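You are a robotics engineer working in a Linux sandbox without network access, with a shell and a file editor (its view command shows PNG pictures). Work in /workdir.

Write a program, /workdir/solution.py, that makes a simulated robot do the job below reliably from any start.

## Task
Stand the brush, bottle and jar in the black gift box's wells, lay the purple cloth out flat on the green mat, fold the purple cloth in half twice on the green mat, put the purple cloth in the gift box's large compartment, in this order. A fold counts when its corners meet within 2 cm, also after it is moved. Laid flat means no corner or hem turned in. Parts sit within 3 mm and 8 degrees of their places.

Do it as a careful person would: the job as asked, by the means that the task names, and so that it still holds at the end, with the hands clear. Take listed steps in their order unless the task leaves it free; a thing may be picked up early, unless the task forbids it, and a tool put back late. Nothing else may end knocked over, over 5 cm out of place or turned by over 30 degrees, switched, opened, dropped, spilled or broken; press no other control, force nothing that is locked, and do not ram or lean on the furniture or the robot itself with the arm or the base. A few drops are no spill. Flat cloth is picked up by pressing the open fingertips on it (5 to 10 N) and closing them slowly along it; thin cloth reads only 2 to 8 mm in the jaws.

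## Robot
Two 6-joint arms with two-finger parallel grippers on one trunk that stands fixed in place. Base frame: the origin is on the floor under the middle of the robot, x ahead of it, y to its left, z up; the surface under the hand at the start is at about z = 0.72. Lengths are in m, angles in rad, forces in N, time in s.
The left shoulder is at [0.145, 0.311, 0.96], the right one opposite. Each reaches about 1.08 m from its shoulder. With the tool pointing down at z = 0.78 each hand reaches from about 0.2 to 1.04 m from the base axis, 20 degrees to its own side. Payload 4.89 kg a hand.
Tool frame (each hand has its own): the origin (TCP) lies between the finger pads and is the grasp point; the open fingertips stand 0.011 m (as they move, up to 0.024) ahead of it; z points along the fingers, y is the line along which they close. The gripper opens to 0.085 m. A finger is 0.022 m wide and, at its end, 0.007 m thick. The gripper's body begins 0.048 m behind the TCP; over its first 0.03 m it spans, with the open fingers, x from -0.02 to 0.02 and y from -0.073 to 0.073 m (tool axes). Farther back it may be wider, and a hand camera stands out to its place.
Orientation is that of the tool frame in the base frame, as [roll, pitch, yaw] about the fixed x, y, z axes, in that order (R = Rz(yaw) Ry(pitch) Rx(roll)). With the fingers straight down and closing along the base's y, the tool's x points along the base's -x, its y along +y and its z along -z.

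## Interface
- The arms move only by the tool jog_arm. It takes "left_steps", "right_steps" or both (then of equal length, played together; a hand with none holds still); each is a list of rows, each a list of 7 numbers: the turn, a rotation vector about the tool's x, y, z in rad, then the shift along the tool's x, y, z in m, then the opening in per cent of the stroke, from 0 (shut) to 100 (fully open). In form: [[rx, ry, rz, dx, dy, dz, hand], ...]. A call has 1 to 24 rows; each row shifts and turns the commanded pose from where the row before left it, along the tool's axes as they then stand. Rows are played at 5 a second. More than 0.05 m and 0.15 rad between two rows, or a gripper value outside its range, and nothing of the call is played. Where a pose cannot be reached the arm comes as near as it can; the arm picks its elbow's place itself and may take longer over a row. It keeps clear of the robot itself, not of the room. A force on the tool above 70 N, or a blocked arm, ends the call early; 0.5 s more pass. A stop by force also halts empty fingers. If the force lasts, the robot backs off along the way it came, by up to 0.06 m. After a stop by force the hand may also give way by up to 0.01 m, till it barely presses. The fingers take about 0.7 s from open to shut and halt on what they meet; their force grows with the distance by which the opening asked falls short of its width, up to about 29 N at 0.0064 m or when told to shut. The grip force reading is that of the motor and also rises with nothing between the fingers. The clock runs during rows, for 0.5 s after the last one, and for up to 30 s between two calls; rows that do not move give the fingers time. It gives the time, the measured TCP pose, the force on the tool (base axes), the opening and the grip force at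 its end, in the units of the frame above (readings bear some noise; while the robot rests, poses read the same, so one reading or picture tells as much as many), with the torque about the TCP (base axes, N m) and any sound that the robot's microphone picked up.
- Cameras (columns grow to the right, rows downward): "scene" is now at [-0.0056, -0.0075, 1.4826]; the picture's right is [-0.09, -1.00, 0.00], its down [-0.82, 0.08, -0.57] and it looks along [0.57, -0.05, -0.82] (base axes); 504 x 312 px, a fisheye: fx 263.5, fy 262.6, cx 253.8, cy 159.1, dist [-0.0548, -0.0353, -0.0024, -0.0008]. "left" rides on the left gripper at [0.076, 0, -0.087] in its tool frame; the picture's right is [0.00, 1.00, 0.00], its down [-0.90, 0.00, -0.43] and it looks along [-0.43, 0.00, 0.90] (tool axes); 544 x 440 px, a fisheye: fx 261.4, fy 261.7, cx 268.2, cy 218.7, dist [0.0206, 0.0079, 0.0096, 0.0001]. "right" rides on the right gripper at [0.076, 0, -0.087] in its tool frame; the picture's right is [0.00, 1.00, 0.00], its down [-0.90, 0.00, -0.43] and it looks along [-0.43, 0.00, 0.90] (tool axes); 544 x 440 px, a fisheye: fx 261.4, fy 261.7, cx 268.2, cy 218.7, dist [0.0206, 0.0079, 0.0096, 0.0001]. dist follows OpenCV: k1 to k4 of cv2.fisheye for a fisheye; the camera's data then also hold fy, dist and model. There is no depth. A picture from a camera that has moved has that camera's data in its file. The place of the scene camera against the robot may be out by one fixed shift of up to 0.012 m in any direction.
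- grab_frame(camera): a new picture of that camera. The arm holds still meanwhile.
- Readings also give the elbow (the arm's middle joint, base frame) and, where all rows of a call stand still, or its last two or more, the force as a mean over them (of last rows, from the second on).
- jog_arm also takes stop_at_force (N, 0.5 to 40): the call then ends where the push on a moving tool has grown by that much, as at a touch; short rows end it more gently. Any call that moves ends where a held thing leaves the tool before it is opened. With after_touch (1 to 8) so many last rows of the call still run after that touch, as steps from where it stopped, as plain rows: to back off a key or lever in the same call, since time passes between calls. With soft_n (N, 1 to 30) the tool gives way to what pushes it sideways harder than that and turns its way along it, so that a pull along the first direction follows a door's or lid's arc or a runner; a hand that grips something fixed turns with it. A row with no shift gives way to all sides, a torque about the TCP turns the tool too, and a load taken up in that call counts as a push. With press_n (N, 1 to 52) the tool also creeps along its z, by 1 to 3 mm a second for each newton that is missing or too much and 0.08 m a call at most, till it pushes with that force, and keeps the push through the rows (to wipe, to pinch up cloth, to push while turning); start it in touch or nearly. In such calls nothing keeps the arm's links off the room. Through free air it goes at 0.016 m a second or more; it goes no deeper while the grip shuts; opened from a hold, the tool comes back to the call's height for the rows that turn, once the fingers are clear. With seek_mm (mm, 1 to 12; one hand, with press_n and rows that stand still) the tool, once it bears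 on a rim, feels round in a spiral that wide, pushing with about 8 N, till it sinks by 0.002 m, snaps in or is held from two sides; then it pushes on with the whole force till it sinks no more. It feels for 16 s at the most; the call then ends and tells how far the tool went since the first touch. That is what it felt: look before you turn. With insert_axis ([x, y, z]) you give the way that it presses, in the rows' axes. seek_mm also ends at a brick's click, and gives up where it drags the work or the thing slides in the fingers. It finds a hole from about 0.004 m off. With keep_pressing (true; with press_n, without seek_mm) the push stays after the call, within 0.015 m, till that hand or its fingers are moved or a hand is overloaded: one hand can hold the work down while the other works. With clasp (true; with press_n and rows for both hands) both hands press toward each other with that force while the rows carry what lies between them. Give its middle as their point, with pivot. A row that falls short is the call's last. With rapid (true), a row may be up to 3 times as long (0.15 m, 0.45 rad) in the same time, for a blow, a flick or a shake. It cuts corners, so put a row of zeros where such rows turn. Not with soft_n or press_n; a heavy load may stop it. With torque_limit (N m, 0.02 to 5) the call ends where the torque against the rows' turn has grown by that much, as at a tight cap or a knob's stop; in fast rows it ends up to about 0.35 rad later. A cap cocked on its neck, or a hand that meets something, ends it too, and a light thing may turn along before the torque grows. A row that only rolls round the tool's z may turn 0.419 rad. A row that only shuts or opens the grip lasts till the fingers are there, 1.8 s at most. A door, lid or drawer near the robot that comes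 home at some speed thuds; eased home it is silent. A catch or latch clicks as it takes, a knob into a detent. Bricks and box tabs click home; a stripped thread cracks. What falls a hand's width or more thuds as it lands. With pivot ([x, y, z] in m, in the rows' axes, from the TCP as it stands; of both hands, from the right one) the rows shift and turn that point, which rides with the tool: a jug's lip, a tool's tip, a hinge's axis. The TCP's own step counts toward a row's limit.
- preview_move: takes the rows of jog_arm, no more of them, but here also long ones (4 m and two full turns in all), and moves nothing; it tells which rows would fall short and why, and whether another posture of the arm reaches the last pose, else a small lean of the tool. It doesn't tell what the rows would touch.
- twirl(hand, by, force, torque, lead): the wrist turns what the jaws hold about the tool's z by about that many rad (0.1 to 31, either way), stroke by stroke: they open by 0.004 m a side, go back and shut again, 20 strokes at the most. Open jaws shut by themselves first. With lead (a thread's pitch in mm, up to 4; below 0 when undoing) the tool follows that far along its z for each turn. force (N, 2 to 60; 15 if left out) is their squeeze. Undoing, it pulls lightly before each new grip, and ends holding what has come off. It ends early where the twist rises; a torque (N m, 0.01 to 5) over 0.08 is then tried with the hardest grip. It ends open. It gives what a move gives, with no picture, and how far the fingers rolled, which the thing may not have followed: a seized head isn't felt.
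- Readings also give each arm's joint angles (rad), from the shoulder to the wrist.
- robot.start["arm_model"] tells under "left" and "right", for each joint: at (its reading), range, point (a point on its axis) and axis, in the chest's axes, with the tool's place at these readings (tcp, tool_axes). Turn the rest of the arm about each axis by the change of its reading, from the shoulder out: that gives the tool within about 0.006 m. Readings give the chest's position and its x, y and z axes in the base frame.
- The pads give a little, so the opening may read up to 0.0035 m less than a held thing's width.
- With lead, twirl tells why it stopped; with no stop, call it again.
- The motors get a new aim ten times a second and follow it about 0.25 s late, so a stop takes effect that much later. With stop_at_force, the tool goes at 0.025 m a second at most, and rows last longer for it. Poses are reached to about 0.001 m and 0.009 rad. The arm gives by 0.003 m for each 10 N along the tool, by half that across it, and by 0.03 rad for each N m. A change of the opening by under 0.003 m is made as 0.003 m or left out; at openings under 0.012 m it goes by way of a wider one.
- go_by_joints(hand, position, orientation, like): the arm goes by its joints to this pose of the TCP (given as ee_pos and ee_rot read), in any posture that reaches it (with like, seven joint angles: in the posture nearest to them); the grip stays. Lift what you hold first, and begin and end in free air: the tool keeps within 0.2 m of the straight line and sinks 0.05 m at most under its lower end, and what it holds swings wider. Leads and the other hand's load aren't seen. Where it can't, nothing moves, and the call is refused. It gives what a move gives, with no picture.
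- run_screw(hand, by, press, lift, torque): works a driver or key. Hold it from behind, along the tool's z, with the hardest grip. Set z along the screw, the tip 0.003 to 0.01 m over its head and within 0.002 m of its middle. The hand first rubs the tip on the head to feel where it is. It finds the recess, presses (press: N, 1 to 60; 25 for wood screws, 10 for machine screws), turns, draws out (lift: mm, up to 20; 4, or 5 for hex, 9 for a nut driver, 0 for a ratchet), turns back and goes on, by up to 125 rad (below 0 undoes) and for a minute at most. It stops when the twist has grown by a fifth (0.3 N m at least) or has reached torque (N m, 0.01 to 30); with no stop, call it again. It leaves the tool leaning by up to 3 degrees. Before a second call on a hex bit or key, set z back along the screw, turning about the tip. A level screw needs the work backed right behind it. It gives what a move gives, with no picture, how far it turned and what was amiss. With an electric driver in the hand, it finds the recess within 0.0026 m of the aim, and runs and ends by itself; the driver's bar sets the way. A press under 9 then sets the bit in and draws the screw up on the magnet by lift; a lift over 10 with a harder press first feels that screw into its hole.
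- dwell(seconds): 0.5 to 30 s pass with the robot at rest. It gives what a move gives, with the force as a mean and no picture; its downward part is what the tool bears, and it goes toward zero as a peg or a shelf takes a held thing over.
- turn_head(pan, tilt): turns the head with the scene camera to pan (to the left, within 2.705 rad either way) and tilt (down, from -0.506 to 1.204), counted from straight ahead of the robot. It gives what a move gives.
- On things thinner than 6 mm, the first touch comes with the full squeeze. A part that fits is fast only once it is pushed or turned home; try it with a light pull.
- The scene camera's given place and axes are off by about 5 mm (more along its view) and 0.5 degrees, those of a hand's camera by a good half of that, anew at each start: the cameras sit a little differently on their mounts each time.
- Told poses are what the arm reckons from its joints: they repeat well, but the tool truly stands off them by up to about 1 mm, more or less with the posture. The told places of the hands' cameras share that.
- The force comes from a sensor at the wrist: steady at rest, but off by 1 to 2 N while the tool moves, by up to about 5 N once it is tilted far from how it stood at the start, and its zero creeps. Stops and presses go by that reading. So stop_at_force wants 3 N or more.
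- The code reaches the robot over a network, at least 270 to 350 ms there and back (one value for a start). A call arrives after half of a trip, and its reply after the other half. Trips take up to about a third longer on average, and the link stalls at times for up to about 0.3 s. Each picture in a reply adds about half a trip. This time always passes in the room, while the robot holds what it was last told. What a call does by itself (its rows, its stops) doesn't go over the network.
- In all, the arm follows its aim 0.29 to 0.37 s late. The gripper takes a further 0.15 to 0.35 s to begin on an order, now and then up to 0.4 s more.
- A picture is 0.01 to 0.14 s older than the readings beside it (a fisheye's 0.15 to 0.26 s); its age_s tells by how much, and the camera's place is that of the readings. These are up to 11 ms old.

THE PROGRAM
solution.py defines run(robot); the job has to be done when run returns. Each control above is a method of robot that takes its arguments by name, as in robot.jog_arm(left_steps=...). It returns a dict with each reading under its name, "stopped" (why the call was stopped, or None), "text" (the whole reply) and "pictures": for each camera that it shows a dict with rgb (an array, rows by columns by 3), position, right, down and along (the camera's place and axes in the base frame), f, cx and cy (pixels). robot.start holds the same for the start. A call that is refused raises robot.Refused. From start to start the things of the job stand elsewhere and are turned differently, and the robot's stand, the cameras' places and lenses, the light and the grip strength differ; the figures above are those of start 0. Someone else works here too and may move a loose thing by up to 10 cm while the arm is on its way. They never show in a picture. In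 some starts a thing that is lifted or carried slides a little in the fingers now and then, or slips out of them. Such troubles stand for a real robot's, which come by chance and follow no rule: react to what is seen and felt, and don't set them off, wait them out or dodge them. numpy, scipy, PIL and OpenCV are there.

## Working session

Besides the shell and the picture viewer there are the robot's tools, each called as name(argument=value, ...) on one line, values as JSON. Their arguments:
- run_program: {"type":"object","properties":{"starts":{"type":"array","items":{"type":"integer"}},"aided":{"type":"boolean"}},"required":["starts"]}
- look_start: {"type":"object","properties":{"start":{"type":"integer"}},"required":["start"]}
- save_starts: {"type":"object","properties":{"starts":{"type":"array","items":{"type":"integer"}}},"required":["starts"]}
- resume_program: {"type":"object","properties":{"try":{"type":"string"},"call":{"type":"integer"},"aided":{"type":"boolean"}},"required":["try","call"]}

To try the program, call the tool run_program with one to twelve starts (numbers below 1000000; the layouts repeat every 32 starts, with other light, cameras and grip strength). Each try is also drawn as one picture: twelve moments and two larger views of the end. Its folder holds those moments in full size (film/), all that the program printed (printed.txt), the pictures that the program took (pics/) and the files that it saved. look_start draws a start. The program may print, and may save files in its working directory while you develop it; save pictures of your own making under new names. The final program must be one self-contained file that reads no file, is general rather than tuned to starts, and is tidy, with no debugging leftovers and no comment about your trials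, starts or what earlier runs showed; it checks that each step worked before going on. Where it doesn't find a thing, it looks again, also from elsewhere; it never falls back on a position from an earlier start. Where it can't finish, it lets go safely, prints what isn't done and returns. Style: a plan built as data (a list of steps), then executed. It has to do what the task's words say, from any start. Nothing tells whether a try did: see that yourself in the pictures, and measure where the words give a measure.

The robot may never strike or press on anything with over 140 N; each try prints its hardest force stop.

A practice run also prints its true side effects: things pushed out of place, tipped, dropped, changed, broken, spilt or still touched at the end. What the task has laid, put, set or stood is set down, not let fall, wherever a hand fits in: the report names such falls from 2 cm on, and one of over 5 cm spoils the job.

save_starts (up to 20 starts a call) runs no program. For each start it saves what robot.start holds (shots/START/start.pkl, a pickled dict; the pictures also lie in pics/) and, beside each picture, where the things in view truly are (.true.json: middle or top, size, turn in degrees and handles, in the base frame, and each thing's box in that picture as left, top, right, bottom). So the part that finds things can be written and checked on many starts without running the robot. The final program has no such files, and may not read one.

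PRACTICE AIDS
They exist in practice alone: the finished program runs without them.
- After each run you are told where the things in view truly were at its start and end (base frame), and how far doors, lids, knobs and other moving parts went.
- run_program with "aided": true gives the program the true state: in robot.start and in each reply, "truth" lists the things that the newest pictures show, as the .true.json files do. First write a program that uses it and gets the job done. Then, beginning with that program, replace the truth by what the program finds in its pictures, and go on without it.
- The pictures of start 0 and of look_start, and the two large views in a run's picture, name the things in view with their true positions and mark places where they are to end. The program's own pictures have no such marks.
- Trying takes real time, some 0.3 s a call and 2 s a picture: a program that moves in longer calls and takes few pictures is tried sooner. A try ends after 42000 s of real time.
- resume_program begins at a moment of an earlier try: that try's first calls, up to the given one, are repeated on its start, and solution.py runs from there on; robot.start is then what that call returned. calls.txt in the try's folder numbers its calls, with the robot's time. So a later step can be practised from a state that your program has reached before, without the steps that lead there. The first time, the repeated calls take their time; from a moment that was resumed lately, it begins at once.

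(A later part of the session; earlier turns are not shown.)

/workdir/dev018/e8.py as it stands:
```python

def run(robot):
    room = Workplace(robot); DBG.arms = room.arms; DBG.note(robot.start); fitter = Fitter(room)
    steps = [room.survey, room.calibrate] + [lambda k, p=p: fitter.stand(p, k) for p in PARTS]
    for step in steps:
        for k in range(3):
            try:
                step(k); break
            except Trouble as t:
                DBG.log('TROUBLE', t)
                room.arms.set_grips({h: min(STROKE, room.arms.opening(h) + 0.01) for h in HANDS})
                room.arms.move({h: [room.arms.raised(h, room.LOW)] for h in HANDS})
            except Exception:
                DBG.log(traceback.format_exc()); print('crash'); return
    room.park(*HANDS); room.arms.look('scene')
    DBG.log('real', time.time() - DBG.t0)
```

```bash
cd /workdir && for s in 9 20 31; do echo == $s; sed -n '/FLAT/,$p' runs/019*start$s/log.txt | grep -v "lean\|carried[A-G]\|still there" | cut -c1-230 | head -48; done
```

```text
== 9
 528.0 FLAT
 530.8 flat v 43 open 0.98 top 12 sides [293 293 293 292] dg [419 409] [[188, -162, 5], [190, 131, 5], [-103, 139, 1], [-104, -154, 2]]
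 530.8      seen 1.02 [290 288 292 291] gaps [ 3  5  3 -1] flaw 5.5
 530.8      take fold [0.02, 0.02] 0.039 0.17
 555.7      press [('right', array([0.7, 0.5, 2.2]), np.float64(0.0022)), ('left', array([-0.2, -1.2,  7.6]), np.float64(0.0015))]
 557.3      nip [('right', array([ 0.02, -0.  ,  0.  ]), 0.0024, True), ('left', array([ 0.02, -0.  , -0.  ]), 0.0024, True)]
 557.3      pinched v 48 [0.0024, 0.0024] [[129, -153, -8], [-129, -147, -10], [-131, 147, -13], [130, 142, -12]]
 557.3      reaches [126. 132. 128. 129.]
 557.3      laying 0.11 turn 0.39 lead [-0.3979  0.9174] at [0.438 0.076] cpu 0.3
 564.1      hanging v 49 [0.0024, 0.0024] [[8, -150, -133], [-3, -143, -130], [-9, 147, -132], [19, 140, -132]]
 618.7 fold1 v 55 open 0.52 top 13 sides [ 11 292   5 297] dg [300 289] [[170, -52, 1], [163, -48, 8], [-105, 69, 4], [-103, 66, 1]]
 618.7      seen 0.52 [145 298 145 292] gaps [-1  5  4 -2] flaw 146.7
 618.7 FOLDED1 [(11, [1, -8, -7]), (5, [2, -3, -3])]
 618.7      take fold (0.024, 0.02) 0.043 0.64
 643.2      press [('right', array([1.1, 1.9, 7.5]), np.float64(0.005)), ('left', array([-3.9,  1.6, 19.8]), np.float64(0.0032))]
 644.8      nip [('right', array([ 1.99, -0.06,  0.14]), 0.0048, True), ('left', array([-1.16,  0.06, -0.14]), 0.0048, True)]
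 644.8      pinched v 60 [0.0048, 0.0048] [[-117, 89, -15], [-109, 87, -8], [133, 74, -12], [131, 71, -15]]
 644.8      reaches [127. 130. 137. 122.]
 644.8      laying 0.4 turn 0.0 lead [-0.9143 -0.4051] at [ 0.498 -0.014] cpu 2.1
 653.5      hanging v 61 [0.0048, 0.0048] [[5, 78, -137], [-1, 75, -127], [31, 77, -128], [21, 70, -135]]
 707.9 fold2 v 67 open 0.27 top 19 sides [11  9 13  6] dg [13 10] [[161, 77, 4], [152, 77, 10], [149, 81, 3], [158, 72, 3]]
 707.9      seen 0.26 [143 151 145 148] gaps [1 1 2 0] flaw 142.7
 707.9 FOLDED2 13 [[-5, 3, 4], [3, -1, 10], [7, 1, 3], [-5, -3, 3]]
 719.1      closeup fold2 v 69
 733.4 box 0.92 [ 0.4  0.3 -0. ] 0.2 tilt 0.0
 751.2      press [('right', array([-2.2, -1.2,  8.1]), np.float64(0.0039))]
 753.0      nip [('right', array([1.97, 0.  , 0.  ]), 0.0077, True)]
 753.0 stow pinch ('spine', 0.004, 0.052)
 753.0      pinched3 v 74 [0.0077] [[-104, 70, -12], [-87, 68, -6], [-93, 71, -14], [-105, 65, -14]]
 761.5      hanging3 v 75 [0.0072] [[-22, 70, -107], [-23, 58, -93], [-7, 70, -113], [-12, 69, -108]]
 767.3      carried3 v 76 [0.0072] [[-103, 71, -6], [-88, 62, -2], [-101, 74, -9], [-101, 72, -7]]
 772.9      unpinch [('right', array([ 1.1, -0.6,  1.8]), np.float64(0.0164))]
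 784.2 off lead/left [-9.  2.]
 784.2 stowed v 78 open 0.24 top 41 sides [19 20  2  3] dg [ 5 19] [[210, 451, 21], [198, 436, 24], [207, 453, 18], [208, 451, 19]]
 784.2      seen 0.23 [143 151 117 142] gaps [ 3  3  2 -3] flaw 161.2
 784.2 FOLDED2 20 [[-5, 1, 21], [12, -8, 24], [-3, 4, 18], [-3, 2, 19]]
 794.7      closeup stowed v 80
 794.7 real 6321.769524335861
== 20
 368.8 FLAT
 371.4 flat v 39 open 1.0 top 16 sides [291 292 290 291] dg [416 407] [[-166, 104, 1], [-174, -187, 8], [118, -201, 1], [124, 89, 16]]
 371.4      seen 1.02 [289 286 288 296] gaps [ 3  4 -4  5] flaw 5.0
 371.4      take fold [0.02, 0.02] 0.039 0.33
 391.1      press [('left', array([0.3, 0.2, 6. ]), np.float64(0.002)), ('right', array([-0.1,  0. ,  7.5]), np.float64(0.0008))]
 392.6      nip [('left', array([-0.03,  0.  , -0.  ]), 0.0025, True), ('right', array([-0.04, -0.  ,  0.01]), 0.0025, True)]
 392.6      pinched v 44 [0.0025, 0.0025] [[130, 147, -11], [-128, 143, -4], [-130, -150, -11], [130, -144, 3]]
 392.6      reaches [130. 131. 129. 128.]
 392.6      laying 0.79 turn 0.0 lead [0.026  0.9997] at [ 0.7489 -0.2116] cpu 0.4
 398.5      hanging v 45 [0.0025, 0.0025] [[-12, 140, -131], [-21, 144, -120], [11, -141, -133], [29, -136, -128]]
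 454.6 fold1 v 51 open 0.51 top 14 sides [  9 291   3 294] dg [296 289] [[-151, -68, 2], [-146, -67, 10], [145, -82, 2], [143, -80, 1]]
 454.6      seen 0.52 [297 146 291 143] gaps [ 5  6 -1 -1] flaw 149.3
 454.6 FOLDED1 [(9, [-1, 5, -8]), (3, [2, 2, -1])]
 454.6      take fold (0.03, 0.02) 0.043 0.7
 479.1      press [('right', array([-1.5,  1.6,  7.5]), np.float64(0.003)), ('left', array([-0.6, -0.1,  7.8]), np.float64(0.0039))]
 481.2      nip [('right', array([1.53, 0.01, 0.15]), 0.0031, True), ('left', array([-1.61, -0.01, -0.15]), 0.0028, True)]
 481.2      pinched v 56 [0.0028, 0.0031] [[127, 78, -13], [122, 77, -5], [-130, 73, -13], [-129, 72, -14]]
 481.2      reaches [132. 130. 130. 131.]
 492.9      unpinch [('right', array([0.1, 0.3, 3.4]), np.float64(0.0037)), ('left', array([ 0.4, -0.4,  3.2]), np.float64(0.0046))]
 495.2 TROUBLE the fingers did not catch the line of the fold
 508.4 refound v 58 open 0.51 top 15 sides [ 10 279   2 283] dg [284 278] [[-144, -73, 2], [-139, -71, 10], [140, -83, 2], [139, -81, 1]]
 508.4      seen 0.51 [287 145 293 145] gaps [3 4 1 2] flaw 148.4
 508.4 FOLDED1 [(10, [-2, 5, -8]), (2, [2, 1, -1])]
 508.4      take fold (0.03, 0.02) 0.047 0.7
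 533.0      press [('right', array([2.3, 0.8, 5.8]), np.float64(0.0032)), ('left', array([ 0.1, -0.5,  7.3]), np.float64(0.004))]
 535.2      nip [('right', array([1.55, 0.01, 0.14]), 0.0037, True), ('left', array([-1.6 ,  0.  , -0.15]), 0.004, True)]
 535.2      pinched v 63 [0.004, 0.0037] [[127, 66, -13], [122, 64, -5], [-115, 88, -14], [-118, 85, -14]]
 535.2      reaches [127. 119. 125. 122.]
 546.8      unpinch [('right', array([0.4, 0.5, 3.6]), np.float64(0.0028)), ('left', array([ 0.4, -1.2,  3.5]), np.float64(0.0044))]
 549.4 TROUBLE the fingers did not catch the line of the fold
 562.4 refound v 65 open 0.5 top 15 sides [ 10 276   4 285] dg [282 279] [[-151, -62, 2], [-145, -61, 10], [130, -91, 1], [133, -89, 1]]
 562.4      seen 0.5 [284 144 290 144] gaps [ 3  6 -1  2] flaw 149.0
 562.4 FOLDED1 [(10, [-1, 6, -8]), (4, [2, -3, 0])]
 562.4      take fold (0.03, 0.02) 0.039999999999999994 0.7
 588.4      press [('right', array([ 1.6, -0.1,  7.1]), np.float64(0.0031)), ('left', array([0. , 0.9, 6.4]), np.float64(0.0036))]
 590.0      nip [('right', array([1.5 , 0.02, 0.15]), 0.0065, True), ('left', array([-1.65, -0.01, -0.15]), 0.0043, True)]
 590.0      pinched v 70 [0.0043, 0.0065] [[129, 77, -13], [124, 75, -5], [-115, 89, -14], [-126, 80, -14]]
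 590.0      reaches [126. 128. 131. 125.]
 590.0      laying 0.81 turn 0.0 lead [-0.9975  0.0713] at [ 0.6589 -0.2127] cpu 2.1
 597.3      hanging v 71 [0.0043, 0.0065] [[14, 61, -137], [20, 61, -129], [-3, 104, -91], [11, 59, -133]]
 650.5 fold2 v 77 open 0.29 top 24 sides [10 43 55  4] dg [52 14] [[-19, -74, 1], [-29, -76, 1], [-61, -104, 1], [-16, -72, 1]]
 650.5      seen 0.28 [141 164 156 150] gaps [ 8 15 14  3] flaw 172.3
 650.5 FOLDED2 55 [[-12, -8, 1], [-2, -6, 1], [28, 25, 1], [-15, -11, 1]]
 661.5      closeup fold2 v 79
 677.4 box 0.99 [-0.2 -0.2 -0. ] -0.8 tilt 0.0
 695.1      press [('right', array([-2.8,  0.2,  7.3]), np.float64(0.0029))]
 696.7      nip [('right', array([ 1.49,  0.  , -0.  ]), 0.0068, True)]
 696.7 stow pinch ('spine', 0.004, 0.052)
== 31
 327.1 FLAT
 329.8 flat v 36 open 0.99 top 8 sides [293 292 291 296] dg [421 407] [[-115, 115, 1], [177, 99, 6], [172, -193, 4], [-119, -181, 2]]
 329.8      seen 1.02 [291 290 287 293] gaps [ 4  3 -1  2] flaw 3.6
 329.8      take fold [0.02, 0.02] 0.043 0.19
 352.1      press [('right', array([ 1.3, -0.8,  6.1]), np.float64(0.0024)), ('left', array([ 0.9, -0.2,  6.4]), np.float64(0.0014))]
 353.8      nip [('right', array([ 0.84, -0.  ,  0.  ]), 0.0024, True), ('left', array([ 0.84, -0.  ,  0.  ]), 0.0024, True)]
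 353.8      pinched v 41 [0.0024, 0.0024] [[-133, 150, -13], [-132, -143, -8], [129, -152, -10], [130, 140, -12]]
 353.8      reaches [127. 131. 130. 130.]
 353.8      laying 0.17 turn 0.0 lead [-0.7426  0.6697] at [0.5184 0.1096] cpu 0.2
 359.7      hanging v 42 [0.0024, 0.0024] [[-6, 149, -136], [1, -143, -134], [11, -151, -134], [0, 139, -134]]
 412.5 fold1 v 48 open 0.51 top 12 sides [289  14 289   8] dg [296 282] [[-141, -6, 2], [147, -33, 12], [154, -37, 1], [-134, -11, 1]]
 412.5      seen 0.52 [148 294 145 295] gaps [4 2 4 1] flaw 146.9
 412.5 FOLDED1 [(8, [-4, 7, 1]), (14, [-4, 7, 11])]
 412.5      take fold (0.03, 0.02) 0.047 0.65
 437.8      press [('right', array([-0.1,  0.7,  7.5]), np.float64(0.0045)), ('left', array([1.6, 0.3, 6.9]), np.float64(0.0033))]
 439.5      nip [('right', array([ 2.44, -0.11,  0.1 ]), 0.0048, True), ('left', array([-0.71,  0.12, -0.09]), 0.0048, True)]
 439.5      pinched v 53 [0.0048, 0.0048] [[113, 95, -15], [-111, 90, -7], [-125, 84, -14], [128, 78, -11]]
 439.5      reaches [131. 127. 127. 129.]
 439.5      laying 0.74 turn 0.0 lead [-0.648  -0.7616] at [0.582  0.1733] cpu 3.1
 449.6      hanging v 54 [0.0048, 0.0048] [[17, 100, -114], [-10, 92, -115], [-3, 81, -135], [17, 77, -133]]
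 468.2 SHORT {'left': (array([ 0.668,  0.352,  0.916, -0.706,  0.113, -0.092]), array([ 0.668,  0.352,  0.918, -0.708,  0.117, -0.091])), 'right': (array([0.74 , 0.281, 0.912, 2.432, 0.134, 0.358]), array([0.739, 0.28 , 0.919, 2.4
left_ee_pos: [0.6684, 0.3521, 0.9164]
left_ee_rot: [3.138, 0.146, 2.435]
left_force: [0.4, -0.3, -0.1]
left_moment: [0.04, 0.05, 0.01]
left_opening: 0.0048
left_grasp_force: 9.4
left_joint an
 477.5 SHORT {'left': (array([ 0.668,  0.353,  0.917, -0.713,  0.107, -0.095]), array([ 0.668,  0.352,  0.918, -0.708,  0.117, -0.091])), 'right': (array([0.739, 0.282, 0.912, 2.445, 0.13 , 0.36 ]), array([0.739, 0.28 , 0.919, 2.4
left_ee_pos: [0.6683, 0.3526, 0.9167]
left_ee_rot: [-3.14, 0.143, 2.429]
left_force: [0.2, -0.6, -0.3]
left_moment: [0.09, 0.03, 0.02]
left_opening: 0.0048
left_grasp_force: 9.4
left_joint an
 506.1 fold2 v 60 open 0.28 top 33 sides [14 22  4 26] dg [24 25] [[138, -16, 1], [135, -23, 13], [151, -36, 4], [151, -38, 1]]
 506.1      seen 0.27 [147 158 147 145] gaps [ 5  0 15  2] flaw 155.0
 506.1 FOLDED2 26 [[7, 12, 1], [9, 4, 13], [-7, -7, 4], [-8, -9, 1]]
 517.1      closeup fold2 v 62
 535.7 box 0.85 [ 1.1  0.5 -0. ] -0.6 tilt 0.0
 552.1      press [('right', array([-2.4, -0.5,  7.2]), np.float64(0.0053))]
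 554.5      nip [('right', array([ 1.74,  0.  , -0.  ]), 0.0031, True)]
 554.5 stow pinch ('corner', 0.014, 0.055)
 554.5      pinched3 v 67 [0.0031] [[-142, 13, -16], [-128, 7, -2], [-138, -11, -12], [-140, -13, -16]]
 564.1      hanging3 v 68 [0.0027] [[-17, 22, -172], [-49, -4, -115], [-44, -6, -136], [-27, -4, -148]]
 570.2      carried3 v 69 [0.0027] [[-152, 27, -3], [-124, -7, 1], [-139, -11, -9], [-141, 3, -12]]
 575.4      unpinch [('right', array([ 0. ,  0.4, -0.3]), np.float64(0.0206))]
```

```bash
cd /workdir && for r in 016 018 019; do for d in runs/${r}*; do echo -n "$(basename $d): "; grep -E "^ *[0-9.]+ (fold1|fold2|stowed) v" $d/log.txt | sed -E 's/^ *[0-9.]+ //; s/ v [0-9]+ open [0-9.]+ top / /; s/ sides.*//' | tr '\n' ' '; echo; done; done; grep -n "let_go" dev/e7.py dev/e8.py dev/e10.py dev/e11.py dev/old13_fold.py | head; head -c 1500 runs/016_start4/log.txt | tail -c 600; grep -h "top" runs/016_start4/log.txt | cut -c1-120 | tail -12
```

```text
016_start0: fold1 19 fold2 40 stowed 53 
016_start13: fold1 15 fold2 24 stowed 41 
016_start16: 
016_start19: 
016_start20: 
016_start21: fold1 19 fold2 27 stowed 48 
016_start25: 
016_start31: fold1 24 fold2 26 stowed 50 
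016_start4: fold1 19 fold2 36 stowed 51 
016_start6: 
016_start8: fold1 27 fold2 40 stowed 42 
016_start9: 
018_start0: 
018_start10: fold1 20 fold2 32 stowed 77 
018_start16: fold1 20 fold2 19 stowed 41 
018_start19: 
018_start20: fold1 20 fold2 33 stowed 68 
018_start23: 
018_start25: fold1 16 fold2 25 stowed 47 
018_start3: fold1 16 fold2 26 stowed 59 
018_start31: fold1 27 fold2 33 stowed 41 
018_start4: fold1 16 fold2 29 stowed 45 
018_start6: 
018_start9: fold1 14 fold2 19 stowed 65 
019_start0: fold1 14 
019_start10: 
019_start16: 
019_start19: 
019_start20: fold1 14 fold2 24 stowed 44 stowed 51 
019_start23: fold1 12 
019_start25: 
019_start3: fold1 17 fold2 28 stowed 63 
019_start31: fold1 12 fold2 33 stowed 40 stowed 45 
019_start4: fold1 13 fold2 23 stowed 72 
019_start6: 
019_start9: fold1 13 fold2 19 stowed 41 
dev/old13_fold.py:32:        hands.let_go(HANDS, 0.038)
dev/old13_fold.py:51:            hands.let_go([hand], opening)
dev/old13_fold.py:58:        hands.let_go([hand], 0.038)
dev/old13_fold.py:97:        hands.let_go([hand], 0.038)
], [48, -125, 12]]
 148.6      seen 0.21 [243 122 216  73] gaps [ 3 32 32 27]
 161.4      nip right [0.88 0.   0.  ] from 0.048 holds 0.0035 True 7 [ 2.1 -1.9  7.7] 0.0273
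 168.3      span 0.129 0.166
 168.3      taut left opening 0.0039 [[-7, -1, -22], [-31, -20, -152]]
 168.3      taut right opening 0.0035 [[-45, 7, -60], [-26, -62, -112]]
 187.9      best hem 1.53 (0.04, array([-0.9999,  0.0122]), np.float64(1.04))
 187.9 hem v 27 open 0.47 top 44 sides [114 231  97 147] [[203, -99, 11], [88, -102, 9], [115, 127, 1], [163, 43, 6]]
 187.9      seen 0.49 [237 171 234 187] gaps [ 2 11 26 26]
  118.5 heap v 24 open 0.21 top 70 sides [106  70 160 102] [[104, -254, 1], [194, -310, 1], [209, -378, 2], [199, -218, 1
 148.6 kite v 25 open 0.21 top 42 sides [ 69 128  49 149] [[58, -273, 6], [52, -205, 1], [51, -77, 1], [48, -125, 12]]
 187.9 hem v 27 open 0.47 top 44 sides [114 231  97 147] [[203, -99, 11], [88, -102, 9], [115, 127, 1], [163, 43, 6]]
 252.4 hem v 30 open 0.72 top 28 sides [268 191 252 134] [[132, -42, 4], [-129, -102, 5], [-100, 87, 1], [152, 91, 2]]
 305.2 hem v 32 open 0.68 top 26 sides [248 173 285 142] [[197, 102, 8], [228, -144, 9], [59, -184, 1], [55, 101, 2]]
 356.8 rough v 34 open 0.97 top 9 sides [288 289 293 290] [[162, 160, 7], [154, -128, 1], [-135, -130, 1], [-128, 163, 6
 409.2 ironed v 35 open 0.97 top 9 sides [290 291 291 294] [[138, 136, 6], [127, -154, 1], [-164, -155, 1], [-156, 136, 
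 460.2 fold1 v 42 open 0.5 top 19 sides [292   8 295   9] [[120, 134, 5], [111, -158, 2], [107, -165, 2], [113, 130, 1]]
 505.4 fold2 v 48 open 0.26 top 36 sides [22 18 36 36] [[133, -48, 1], [124, -68, 5], [139, -58, 1], [106, -71, 3]]
 550.2 stowed v 53 open 0.25 top 51 sides [52 20 31 58] [[119, 318, 13], [145, 275, 24], [162, 274, 13], [134, 263, 20]]
```

```bash
cd /workdir && ls runs/019_start9/d | tr '\n' ' ' | tail -c 900; cat t/mock.py | head -90
```

```text
g 018_fold1.png 019_pinched.png 020_carriedF.png 021_carriedG.png 022_carriedD.png 023_carriedB.png 024_fold2.png 025_pinched3.png 026_hanging3.png 027_carried3.png 028_stowed.png v001.pkl v002.pkl v003.pkl v004.pkl v005.pkl v006.pkl v007.pkl v008.pkl v009.pkl v010.pkl v011.pkl v012.pkl v013.pkl v014.pkl v015.pkl v016.pkl v017.pkl v018.pkl v019.pkl v020.pkl v021.pkl v022.pkl v023.pkl v024.pkl v025.pkl v026.pkl v027.pkl v028.pkl v029.pkl v030.pkl v031.pkl v032.pkl v033.pkl v034.pkl v035.pkl v036.pkl v037.pkl v038.pkl v039.pkl v040.pkl v041.pkl v042.pkl v043.pkl v044.pkl v045.pkl v046.pkl v047.pkl v048.pkl v049.pkl v050.pkl v051.pkl v052.pkl v053.pkl v054.pkl v055.pkl v056.pkl v057.pkl v058.pkl v059.pkl v060.pkl v061.pkl v062.pkl v063.pkl v064.pkl v065.pkl v066.pkl v067.pkl v068.pkl v069.pkl v070.pkl v071.pkl v072.pkl v073.pkl v074.pkl v075.pkl v076.pkl v077.pkl v078.pkl v079.pkl v080.pkl """dry run of the cloth steps on a kinematic stand-in (no physics)"""
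import sys, os, pickle, json, glob
import numpy as np
sys.path.insert(0,'/workdir/t')
os.makedirs('/tmp/mock_start4',exist_ok=True); os.chdir('/tmp/mock_start4')
src=open('/workdir/solution.py').read(); exec(compile(src,'solution.py','exec'),globals())
def truth_of(s):
    T={}
    for f in glob.glob(f'/workdir/shots/{s}/pics/*.true.json'):
        j=json.load(open(f))
        for t in (j if isinstance(j,list) else j['things']): T[t['name']]=t
    return T
class Mock:
    class Refused(Exception): pass
    def __init__(s,n):
        s.start=pickle.load(open(f'/workdir/shots/{n}/start.pkl','rb')); s.r={k:v for k,v in s.start.items() if k!='pictures'}; s.worst=(9,); s.lean=0; s.short=0
    def reply(s,**k): return dict(s.r,text='',**k)
    def frame(s,h): return Frame(s.r[h+'_ee_pos'],Rotation.from_euler('xyz',s.r[h+'_ee_rot']).as_matrix())
    def jog_arm(s,**k):
        stopped=None; hands=[h for h in HANDS if h+'_steps' in k]
        for i in range(len(k[hands[0]+'_steps'])):
            for h in hands:
                row=np.array(k[h+'_steps'][i]); m=3 if k.get('rapid') else 1
                if length(row[:3])>0.15*m and not (length(row[:2])<1e-6 and abs(row[2])<0.419) or length(row[3:6])>0.05*m or not -1e-9<=row[6]<=100+1e-9: raise s.Refused(str(row))
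                old=s.frame(h); f=old*Frame(row[3:6],turned(row[:3])); op=row[6]*0.00085
                if 'stop_at_force' in k and (f(UP*fingertip(op))[2]<TABLE+0.001 or f.place[2]>0.95 and i>2): stopped='touch'
                s.r[h+'_ee_pos']=f.place; s.r[h+'_ee_rot']=Rotation.from_matrix(f.axes).as_euler('xyz')
                s.r[h+'_opening']=max(op,0.007); s.r[h+'_grasp_force']=20*(op==0)
                dy=wrap(pose_of(f)[3]-pose_of(old)[3]-s.arms.posture(h,pose_of(f))[0]+s.arms.posture(h,pose_of(old))[0])
                j=list(s.r[h+'_joint angles']); j[6]+=dy*(1 if h=='left' else -1); s.r[h+'_joint angles']=j
                if os.environ.get('X') and (length(pose_of(f)[4:])>0.8 or s.arms.stretch(h,pose_of(f))>0.012): print(h,pose_of(f).round(2),round(s.arms.stretch(h,pose_of(f)),3),[x.name for x in traceback.extract_stack()[-8:-3]])
                s.lean=max(s.lean,length(pose_of(f)[4:])); s.short=max(s.short,s.arms.stretch(h,pose_of(f)))
            a=s.arms.apart({h:pose_of(s.frame(h)) for h in HANDS}); s.worst=min(s.worst,(round(a,3),traceback.extract_stack()[-5].name,traceback.extract_stack()[-6].name))
            if a<0 and os.environ.get('W'): print(round(a,3),traceback.extract_stack()[-5].name,traceback.extract_stack()[-6].name,[pose_of(s.frame(h)).round(2).tolist() for h in HANDS])
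            s.r['t']+=0.2
            if stopped: break
        s.r['t']+=1
        return s.reply(stopped=stopped)
    def grab_frame(s,camera): return s.reply(pictures=s.start['pictures'],stopped=None)
    def turn_head(s,**k): return s.reply(stopped=None)
def poly(c,pts,room): 
    P=np.array([c+room.out*a+room.left*b for a,b in pts]); return Outline(np.vstack([np.linspace(a,b,40,endpoint=False) for a,b in zip(P,np.roll(P,-1,0))]),False)
def setup(n):
    T=truth_of(n); r=Mock(n); room=Workplace(r); r.arms=room.arms; b=T['black gift box']; DBG.arms=room.arms; DBG.truth=T
    room.box=Frame(np.array(b['centre'])-UP*0.015,turned(UP*np.radians(b['yaw']))); room.mat=np.array(T['green mat']['top'][:2])
    room.to_box=max([heading(np.radians(T['green mat']['yaw'])+k*np.pi/2) for k in range(4)],key=lambda w:w@(room.box.place[:2]-room.mat))
    room.out=max(leftward(room.to_box),-leftward(room.to_box),key=lambda w:w[0]); room.left=leftward(room.out)
    room.box_hand='left' if room.to_box@room.left>0 else 'right'; room.middle=0.55-room.mat@room.out
    return T,r,room
if __name__=='__main__':
  for n in map(int,sys.argv[1:]):
    T,r,room=setup(n); H=Pincher(room); S=Spreader(H); F=Folder(H); V['cap']=1e9; t0=time.time()
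    for p in PARTS: room.parts[p.name]=Fitter(room).seat(p)
    h=SIDE/2; sq=[(h,h),(-h,h),(-h,-h),(h,-h)]; sg=1 if room.box_hand=='left' else -1
    script=[lambda xy:poly(np.array(T['purple cloth']['centre'][:2]),[(0.1,0),(0,0.06),(-0.07,0),(0,-0.08)],room)]*2+[
      lambda xy:poly(xy,[(0,-0.3*sg),(0.06,-0.05*sg),(0,0.03*sg),(-0.06,-0.05*sg)],room),
      lambda xy:poly(xy,[(-0.06,0),(0.14,-0.19),(0.14,0.19)],room),
      lambda xy:poly(xy,[(h,0.1),(-h,0.1),(-h,-0.1),(h,-0.1)],room),
      lambda xy:poly(xy,[(0.1,h),(-0.13,h),(-0.13,-h),(0.1,-h)],room),
      ] if os.environ.get('FULL') else [lambda xy:poly(S.work_spot(),sq,room)]*2
    def rect(xy,lead,a,b):
        P=np.array([xy+lead*a*i+leftward(lead)*b*j for i,j in ((1,1),(-1,1),(-1,-1),(1,-1))]); return Outline(np.vstack([np.linspace(p,q,40,endpoint=False) for p,q in zip(P,np.roll(P,-1,0))]),False)
    def cloth_outline(views,near,*a,**k):
        xy=np.array(near[:2])
        if len(F.folds)==2: return rect(xy,F.folds[1],h/2,h/2)
        if len(F.folds)==1: return rect(xy,F.folds[0],h/2,h)
        return script.pop(0)(xy) if script else poly(xy,sq,room)
    marks=[]
    def log(*a):
        if a[0]=='TROUBLE': print('   ',n,a[1],[f.name for f in traceback.extract_tb(a[1].__traceback__)])
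        elif os.environ.get('L') and isinstance(a[0],str) and a[0].strip() in ('laying','slide','iron','take fold'):
            with np.printoptions(precision=2,suppress=True): print(*a)
    DBG.log=log
    def mark(t): marks.append('%s %.3f %.2f'%(t,r.worst[0],r.lean)); r.worst=(9,); r.lean=0
    st=Pincher.still_there; Pincher.still_there=lambda s,*a: st(s,*a) or True; room.find_box=lambda h:None; hr=F.hem_reaches; F.hem_reaches=lambda h:(hr(h),[0.13])[1]
    try:
        V.update(variant(n)); V["cap"]=1e9; o=S.lay_flat(); mark('flat')
        for i in range(4): o.gaps[:]=np.eye(4)[i]*0.01+0.005; S.iron(o); o=H.find()
        mark('iron'); F.fold_once(0); mark('f1'); F.fold_again(0); mark('f2'); F.stow(0); F.stow(1); mark('stow'); res='ok'
    except Trouble as t: res=str(t)+str([f.name for f in traceback.extract_tb(t.__traceback__)])
    except IndexError: res='script ran out'
    Pincher.still_there=st
    print(n,res,len(script),'t',round(r.r['t']),' | '.join(marks),'short',round(r.short,3),'work',S.work_spot().round(2),'mat',room.mat.round(2),S.mat_spot().round(2),round(time.time()-t0))
```

```bash
cd /workdir && grep -h -B2 -A2 -E "nip .*False" runs/019*/log.txt | cut -c1-190 | grep -v "^--" | grep -E "nip|stopped|TROUBLE" | head -50; echo; grep -h -o -E "stopped .*" runs/019*/log.txt | sort | uniq -c; grep -h -o -E "TROUBLE .*" runs/019*/log.txt | sort | uniq -c
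```

```text
 393.5      nip [('left', array([-0.02,  0.  ,  0.  ]), 0.0027, True), ('right', array([-0.02,  0.01,  0.  ]), 0.0027, False)]
 402.2 TROUBLE the fingers missed the purple cloth
 229.0      nip [('left', array([-0.23,  0.33, -0.1 ]), 0.0055, False), ('right', array([-1.55, -0.  ,  0.11]), 0.0027, True)]
 479.8      nip [('left', array([-1.77, -0.01, -0.19]), 0.0035, True), ('right', array([-0.15, -0.  ,  0.01]), 0.0066, False)]
 491.0      nip [('right', array([-0.15,  0.  , -0.01]), 0.0043, True)]
 155.0      nip [('right', array([-0.66, -0.  ,  0.  ]), 0.0047, False)]
 166.2      nip [('right', array([-0.67,  0.  , -0.01]), 0.0037, True)]
 246.6      nip [('left', array([-2.84,  0.  ,  0.  ]), 0.0, False), ('right', array([-1.25, -0.  , -0.01]), 0.0028, True)]
 257.7      nip [('left', array([-2.84, -0.  , -0.  ]), 0.0093, True)]
 189.3      nip [('right', array([ 1.48, -0.  ,  0.  ]), 0.0041, False)]
 200.6      nip [('right', array([1.48, 0.  , 0.  ]), 0.0032, True)]
 603.2      nip [('right', array([ 0.06,  0.  , -0.  ]), 0.0, False)]
 614.9      nip [('right', array([ 0.07, -0.  , -0.  ]), 0.0041, True)]
 206.8      nip [('left', array([-0.01, -0.01, -0.  ]), 0.005, False), ('right', array([ 1.72, -0.  , -0.  ]), 0.0026, True)]
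 217.4      nip [('left', array([-0.01,  0.  , -0.  ]), 0.0033, True)]
 402.3      nip [('left', array([-0.88,  0.  ,  0.  ]), 0.0029, False), ('right', array([0.72, 0.  , 0.01]), 0.0024, True)]
 414.0      nip [('left', array([-0.88, -0.  , -0.01]), 0.0029, False)]
 414.0 TROUBLE the fingers missed the purple cloth
 440.5      nip [('left', array([-0.92,  0.01,  0.  ]), 0.0029, False), ('right', array([0.73, 0.  , 0.  ]), 0.0031, True)]
 451.9      nip [('left', array([-0.92,  0.  , -0.01]), 0.0108, True)]

      1 stopped stopped in row 1 (right hand): the held thing left the tool; the commanded pose is now the measured one
      1 stopped stopped in row 13 (right hand): the held thing left the tool; the commanded pose is now the measured one
      1 TROUBLE an arm was held up on its way
      2 TROUBLE gave up
      1 TROUBLE it slipped from the fingers
      2 TROUBLE the arms would get in each other's way
     13 TROUBLE the fingers did not catch the line of the fold
      2 TROUBLE the fingers missed the purple cloth
      2 TROUBLE the purple cloth slipped from the fingers
      3 TROUBLE there is no room to pinch the purple cloth
```

```bash
cd /workdir && for s in 0 3 4 9 20 23 31; do echo == $s; grep -E "carried[A-G]|FOLDED|^ *[0-9.]+ +hanging v" runs/019_start$s/log.txt | cut -c1-150 | awk '/FOLDED/{print prev; print; next} {prev=$0}' | grep -v "FOLDED.*FOLDED" | head -4; done; cat t/flat.py | head -30
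```

```text
== 0
 483.3      carriedD v 47 [0.002, 0.002] [[-131, -142, -1], [-132, 142, -1], [-129, 145, -2], [-129, -146, -2]]
 501.9 FOLDED1 [(4, [-2, 4, 1]), (4, [-3, -2, 1])]
 483.3      carriedD v 47 [0.002, 0.002] [[-131, -142, -1], [-132, 142, -1], [-129, 145, -2], [-129, -146, -2]]
 560.0 FOLDED1 [(4, [-2, 4, 1]), (2, [-1, -1, 1])]
== 3
 438.5      carriedA v 50 [0.0028, 0.0024] [[-132, 149, -4], [-132, -142, -4], [-130, -146, -4], [-115, 152, -4]]
 456.9 FOLDED1 [(17, [-17, -3, 0]), (4, [-2, 3, 0])]
 438.5      carriedA v 50 [0.0028, 0.0024] [[-132, 149, -4], [-132, -142, -4], [-130, -146, -4], [-115, 152, -4]]
 511.2 FOLDED1 [(17, [-16, -4, -1]), (4, [-1, 4, 1])]
== 4
 433.4      carriedB v 48 [0.002, 0.0023] [[-129, -152, -2], [-129, 144, -4], [-135, 146, -2], [-133, -145, 3]]
 451.4 FOLDED1 [(10, [4, -7, -5]), (8, [8, 0, -3])]
 433.4      carriedB v 48 [0.002, 0.0023] [[-129, -152, -2], [-129, 144, -4], [-135, 146, -2], [-133, -145, 3]]
 499.6 FOLDED1 [(13, [5, -11, -5]), (6, [4, -2, -4])]
== 9
 599.8      carriedB v 53 [0.0024, 0.0024] [[-132, -154, -4], [-133, -145, 3], [-133, 147, 0], [-131, 144, -4]]
 618.7 FOLDED1 [(11, [1, -8, -7]), (5, [2, -3, -3])]
 690.0      carriedB v 65 [0.0036, 0.0055] [[-133, 83, -6], [-124, 79, 0], [-120, 80, -7], [-132, 76, -7]]
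 707.9 FOLDED2 13 [[-5, 3, 4], [3, -1, 10], [7, 1, 3], [-5, -3, 3]]
== 20
 437.0      carriedB v 49 [0.0025, 0.0025] [[-130, 148, -3], [-129, 143, 5], [-133, -147, -3], [-131, -146, -4]]
 454.6 FOLDED1 [(9, [-1, 5, -8]), (3, [2, 2, -1])]
 437.0      carriedB v 49 [0.0025, 0.0025] [[-130, 148, -3], [-129, 143, 5], [-133, -147, -3], [-131, -146, -4]]
 508.4 FOLDED1 [(10, [-2, 5, -8]), (2, [2, 1, -1])]
== 23
 613.9      carriedC0 v 55 [0.002, 0.0024] [[-129, 146, 0], [-131, -148, -4], [-127, -148, -6], [-117, 150, -6]]
 640.2 FOLDED1 [(8, [-6, 0, 6]), (4, [-4, 0, 2])]
 613.9      carriedC0 v 55 [0.002, 0.0024] [[-129, 146, 0], [-131, -148, -4], [-127, -148, -6], [-117, 150, -6]]
 698.3 FOLDED1 [(24, [-17, -16, 5]), (4, [-2, 1, 3])]
== 31
 395.6      carriedD v 46 [0.0024, 0.0024] [[-135, 150, -2], [-134, -144, 7], [-129, -152, -3], [-131, 143, -3]]
 412.5 FOLDED1 [(8, [-4, 7, 1]), (14, [-4, 7, 11])]
 486.7      carriedD v 58 [0.0037, 0.0037] [[-113, 95, -9], [-114, 93, 2], [-131, 85, -7], [-131, 76, -9]]
 506.1 FOLDED2 26 [[7, 12, 1], [9, 4, 13], [-7, -7, 4], [-8, -9, 1]]
import sys,re,glob
run=sys.argv[1]
for d in sorted(glob.glob(f'/workdir/runs/{run}_start*'),key=lambda r:int(r.split('start')[1])):
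    L=open(d+'/log.txt').read().splitlines(); out=[]; t0=None
    for i,l in enumerate(L):
        m=re.match(r'\s*([\d.]+) (.*)',l)
        if not m: continue
        t=float(m[1]); r=m[2].strip()
        if 'PARTS DONE' in r: t0=t
        if t0 is None: continue
        k=re.match(r'(heap|kite|hem|rough) v (\d+) open ([\d.]+)',r)
        if k:
            s=f"{k[1][0].upper() if k[1]!='heap' else 'P'}{int(float(k[3])*100)}"
            if k[1]=='rough': s+='(%.0f)'%float(L[i+1].split('flaw')[1])
            out.append(s)
        elif r.startswith('span'): out.append('s'+str(int(float(r.split()[2])*1000)))
        elif r.startswith('iron'): out.append('i'+r.split()[1])
        elif r.startswith('slide'): out.append('slide')
        elif 'TROUBLE' in r: out.append('!'+r.split()[2][:4]+r.split()[-1][:4])
        elif 'FLAT' in r: out.append(f'FLAT@{t-t0:.0f}')
        elif r.startswith('FOLDED1'): out.append('F1:'+'/'.join(re.findall(r'\((\d+),',r)))
        elif r.startswith('FOLDED2'): out.append('F2:'+r.split()[1])
    print(d.split('start')[1],' '.join(out))
```

```bash
cd /workdir && sed -n 1,140p dev/things.py
```

```text
# ---------------------------------------------------------------- seeing the mat

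MAT = np.array([0.42, 0.44])     # its depth, and its width toward the gift box


def greenness(view):
    red, blue, _ = view.tints()
    return np.minimum(-red - 0.2, -blue - 0.06)


def mat_corners(views):
    """The mat's corners as the views show them together, or None."""
    chart = Chart((0.6, 0.0), 0.9, 0.004)
    green = np.any([view.shows(chart.points) & (view.sample(greenness(view), chart.points) > 0) for view in views], 0)
    for outline, area in chart.patches(ndimage.binary_opening(ndimage.binary_closing(green), iterations=3))[:1]:
        corners = rectangle_round(outline)
        sides = np.linalg.norm(corners - np.roll(corners, 1, 0), axis=1)
        if area > 0.11 and 0.37 < sides.min() and sides.max() < 0.5:
            return corners
    return None


def mount_error(views, centre):
    """How a hand's camera sits off its told place: what makes the mat's lines fall together in its views."""
    points = Chart(centre, 0.2, 0.002).points
    on_mat = np.array([view.shows(points) & ndimage.binary_erosion(
        ndimage.binary_closing(view.sample(greenness(view), points) > 0, iterations=2), iterations=5) for view in views])
    used = on_mat & (on_mat.sum(0) > 1)
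    error = np.zeros(6)
    for blur in (0.005, 0.002, 0.001):
        lines = []
        for view in views:
            light, width = view.tints()[2], blur * view.focal[0] / (view.place[2] - TABLE)
            ridges = cv2.morphologyEx(light, cv2.MORPH_TOPHAT, np.ones((5, 5), np.uint8))
            lines.append(cv2.GaussianBlur(ridges, (0, 0), width))

        def misfit(x):
            layers = np.array([view.remounted(x).sample(image, points) for view, image in zip(views, lines)])
            layers /= (layers * used).sum((1, 2), keepdims=True) / (used.sum((1, 2), keepdims=True) + 1e-9) + 1e-9
            spread = (layers - (layers * used).sum(0) / np.maximum(used.sum(0), 1))[used]
            return np.concatenate([spread, x[:3] / 0.002, x[3:] / 0.004])
        error = refine(misfit, error, np.repeat([0.15 * blur, 0.5 * blur], 3), 6)
    return error


# ---------------------------------------------------------------- seeing the gift box

# The box's frame lies under its middle; x runs toward the insert with the wells.
BOX = np.array([0.29, 0.2, 0.03])
BOARD = 0.008                    # the box stands on a board
BOX_WALL, BOX_FLOOR, WELL_FLOOR, INSERT_TOP = 0.003, 0.004, 0.008, 0.016
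COMPARTMENT = np.array([-0.045, 0.0, BOX_FLOOR])
LONG_WELL, WIDE_WELL, NARROW_WELL = (0.095, 0.0337), (0.074, -0.06), (0.12, -0.06)


def ring(radius, count=24):
    return radius * heading(np.arange(count) * 2 * np.pi / count).T


def oblong(size, spacing):
    """Points along an oblong's sides, and the outward way at each."""
    points, ways = [], []
    for way in np.array([(1, 0), (0, 1), (-1, 0), (0, -1)]):
        reach = abs(leftward(way) @ size) / 2 - spacing / 2
        for along in np.linspace(-reach, reach, int(2 * reach / spacing) + 1):
            points.append(way * np.asarray(size) / 2 + along * leftward(way))
            ways.append(way)
    return np.array(points), np.array(ways, float)


def box_edges(filled):
    """Points on the box's sharp edges but for those of the filled wells, and the way to the dark side of each."""
    outer, inner = oblong(BOX[:2] - 0.002, 0.008), oblong(BOX[:2] - 2 * BOX_WALL, 0.008)
    wells = {LONG_WELL: oblong((0.036, 0.102), 0.004), WIDE_WELL: (ring(0.017), ring(1)), NARROW_WELL: (ring(0.015), ring(1))}
    edges = [(outer[0], BOX[2], -outer[1]), (inner[0], BOX[2], inner[1])]
    edges += [(rim + well, INSERT_TOP, -outward) for well, (rim, outward) in wells.items() if well not in filled]
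    return np.vstack([at_height(xy, z) for xy, z, _ in edges]), np.vstack([at_height(way, 0) for *_, way in edges])


def box_roughly(view, near, half):
    """Where a dark rim round a pale compartment and a grey insert fits best, and how well."""
    chart = Chart(near, half + 0.19, 0.005, TABLE + 0.027)
    light = np.where(view.shows(chart.points), view.sample(view.tints()[2], chart.points), np.nan)
    light = np.nan_to_num(light, nan=np.nanmedian(light) if np.isfinite(light).any() else 0.0).astype(np.float32)
    light = cv2.GaussianBlur(light, (0, 0), 1.0)
    around = Chart((0, 0), 0.1875, chart.cell).points[..., :2] + chart.cell / 2
    best = (-1.0, None)
    for yaw in np.radians(np.arange(0, 360, 4)):
        u, v = around @ heading(yaw), around @ leftward(heading(yaw))
        beyond = np.maximum(np.abs(u) - BOX[0] / 2, np.abs(v) - BOX[1] / 2)
        pattern = np.select([beyond > 0.004, beyond > -0.01, u > 0.05], [0.0, -1.0, 0.3], 0.75).astype(np.float32)
        match = cv2.matchTemplate(light, cv2.GaussianBlur(pattern, (0, 0), 1.0), cv2.TM_CCOEFF_NORMED)
        _, score, _, cell = cv2.minMaxLoc(match)
        if score > best[0]:
            centre = chart.place(np.add(cell, len(pattern) // 2))
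            best = (score, Frame(at_height(centre, TABLE + BOARD), turned(UP * yaw)))
    return best


def box_closely(views, guess, filled):
    """The box's frame fitted to its edges in the views, and the share of the edges that were found."""
    points, ways = box_edges(filled)
    lights = [view.tints()[2] for view in views]

    def moved(change):
        return guess.nudged(np.array([change[0], change[1], 0, 0, 0, change[2]]))

    change = np.zeros(3)
    for reach in (0.012, 0.006, 0.003, 0.0015):
        box, found, looked_for = moved(change), [], 0
        offsets, dark = np.linspace(-reach, reach, 41), ways @ box.axes.T
        for view, light in zip(views, lights):
            sight = view.place - box(points)
            facing = ((sight * dark).sum(1) > 0.12 * sight[:, 2]) & view.shows(box(points))
            if not facing.any():
                continue
            across = box(points[facing])[:, None] + dark[facing][:, None] * offsets[:, None]
            step = 0.0007 * dark[facing][:, None]
            drop = np.exp(view.sample(light, across - step)) - np.exp(view.sample(light, across + step))
            best = (drop * (1 - 0.5 * (offsets / reach) ** 2)).argmax(1)
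            rows = np.arange(len(best))
            clear = (drop[rows, best] > 6) & (best > 0) & (best < len(offsets) - 1)
            found.append((points[facing][clear], dark[facing][clear], across[rows, best][clear]))
            looked_for += facing.sum()
        if sum(len(each[0]) for each in found) < 25:
            return guess, 0.0
        own, normals, seen = map(np.vstack, zip(*found))

        def misfit(x):
            return ((moved(x)(own) - seen) * normals).sum(1)
        change = refine(misfit, change, np.array([0.001, 0.001, 0.01]), 6, reach / 5)
    return moved(change), float((np.abs(misfit(change)) < 0.001).sum() / looked_for)


# ---------------------------------------------------------------- seeing the parts

# A part is a stack of convex pieces on its foot; `coloured` marks those that show its tell-tale colour.
# It is gripped at the height `hold`, with the fingers ending no lower than `lowest`.
Piece = namedtuple("Piece", "points coloured")
```

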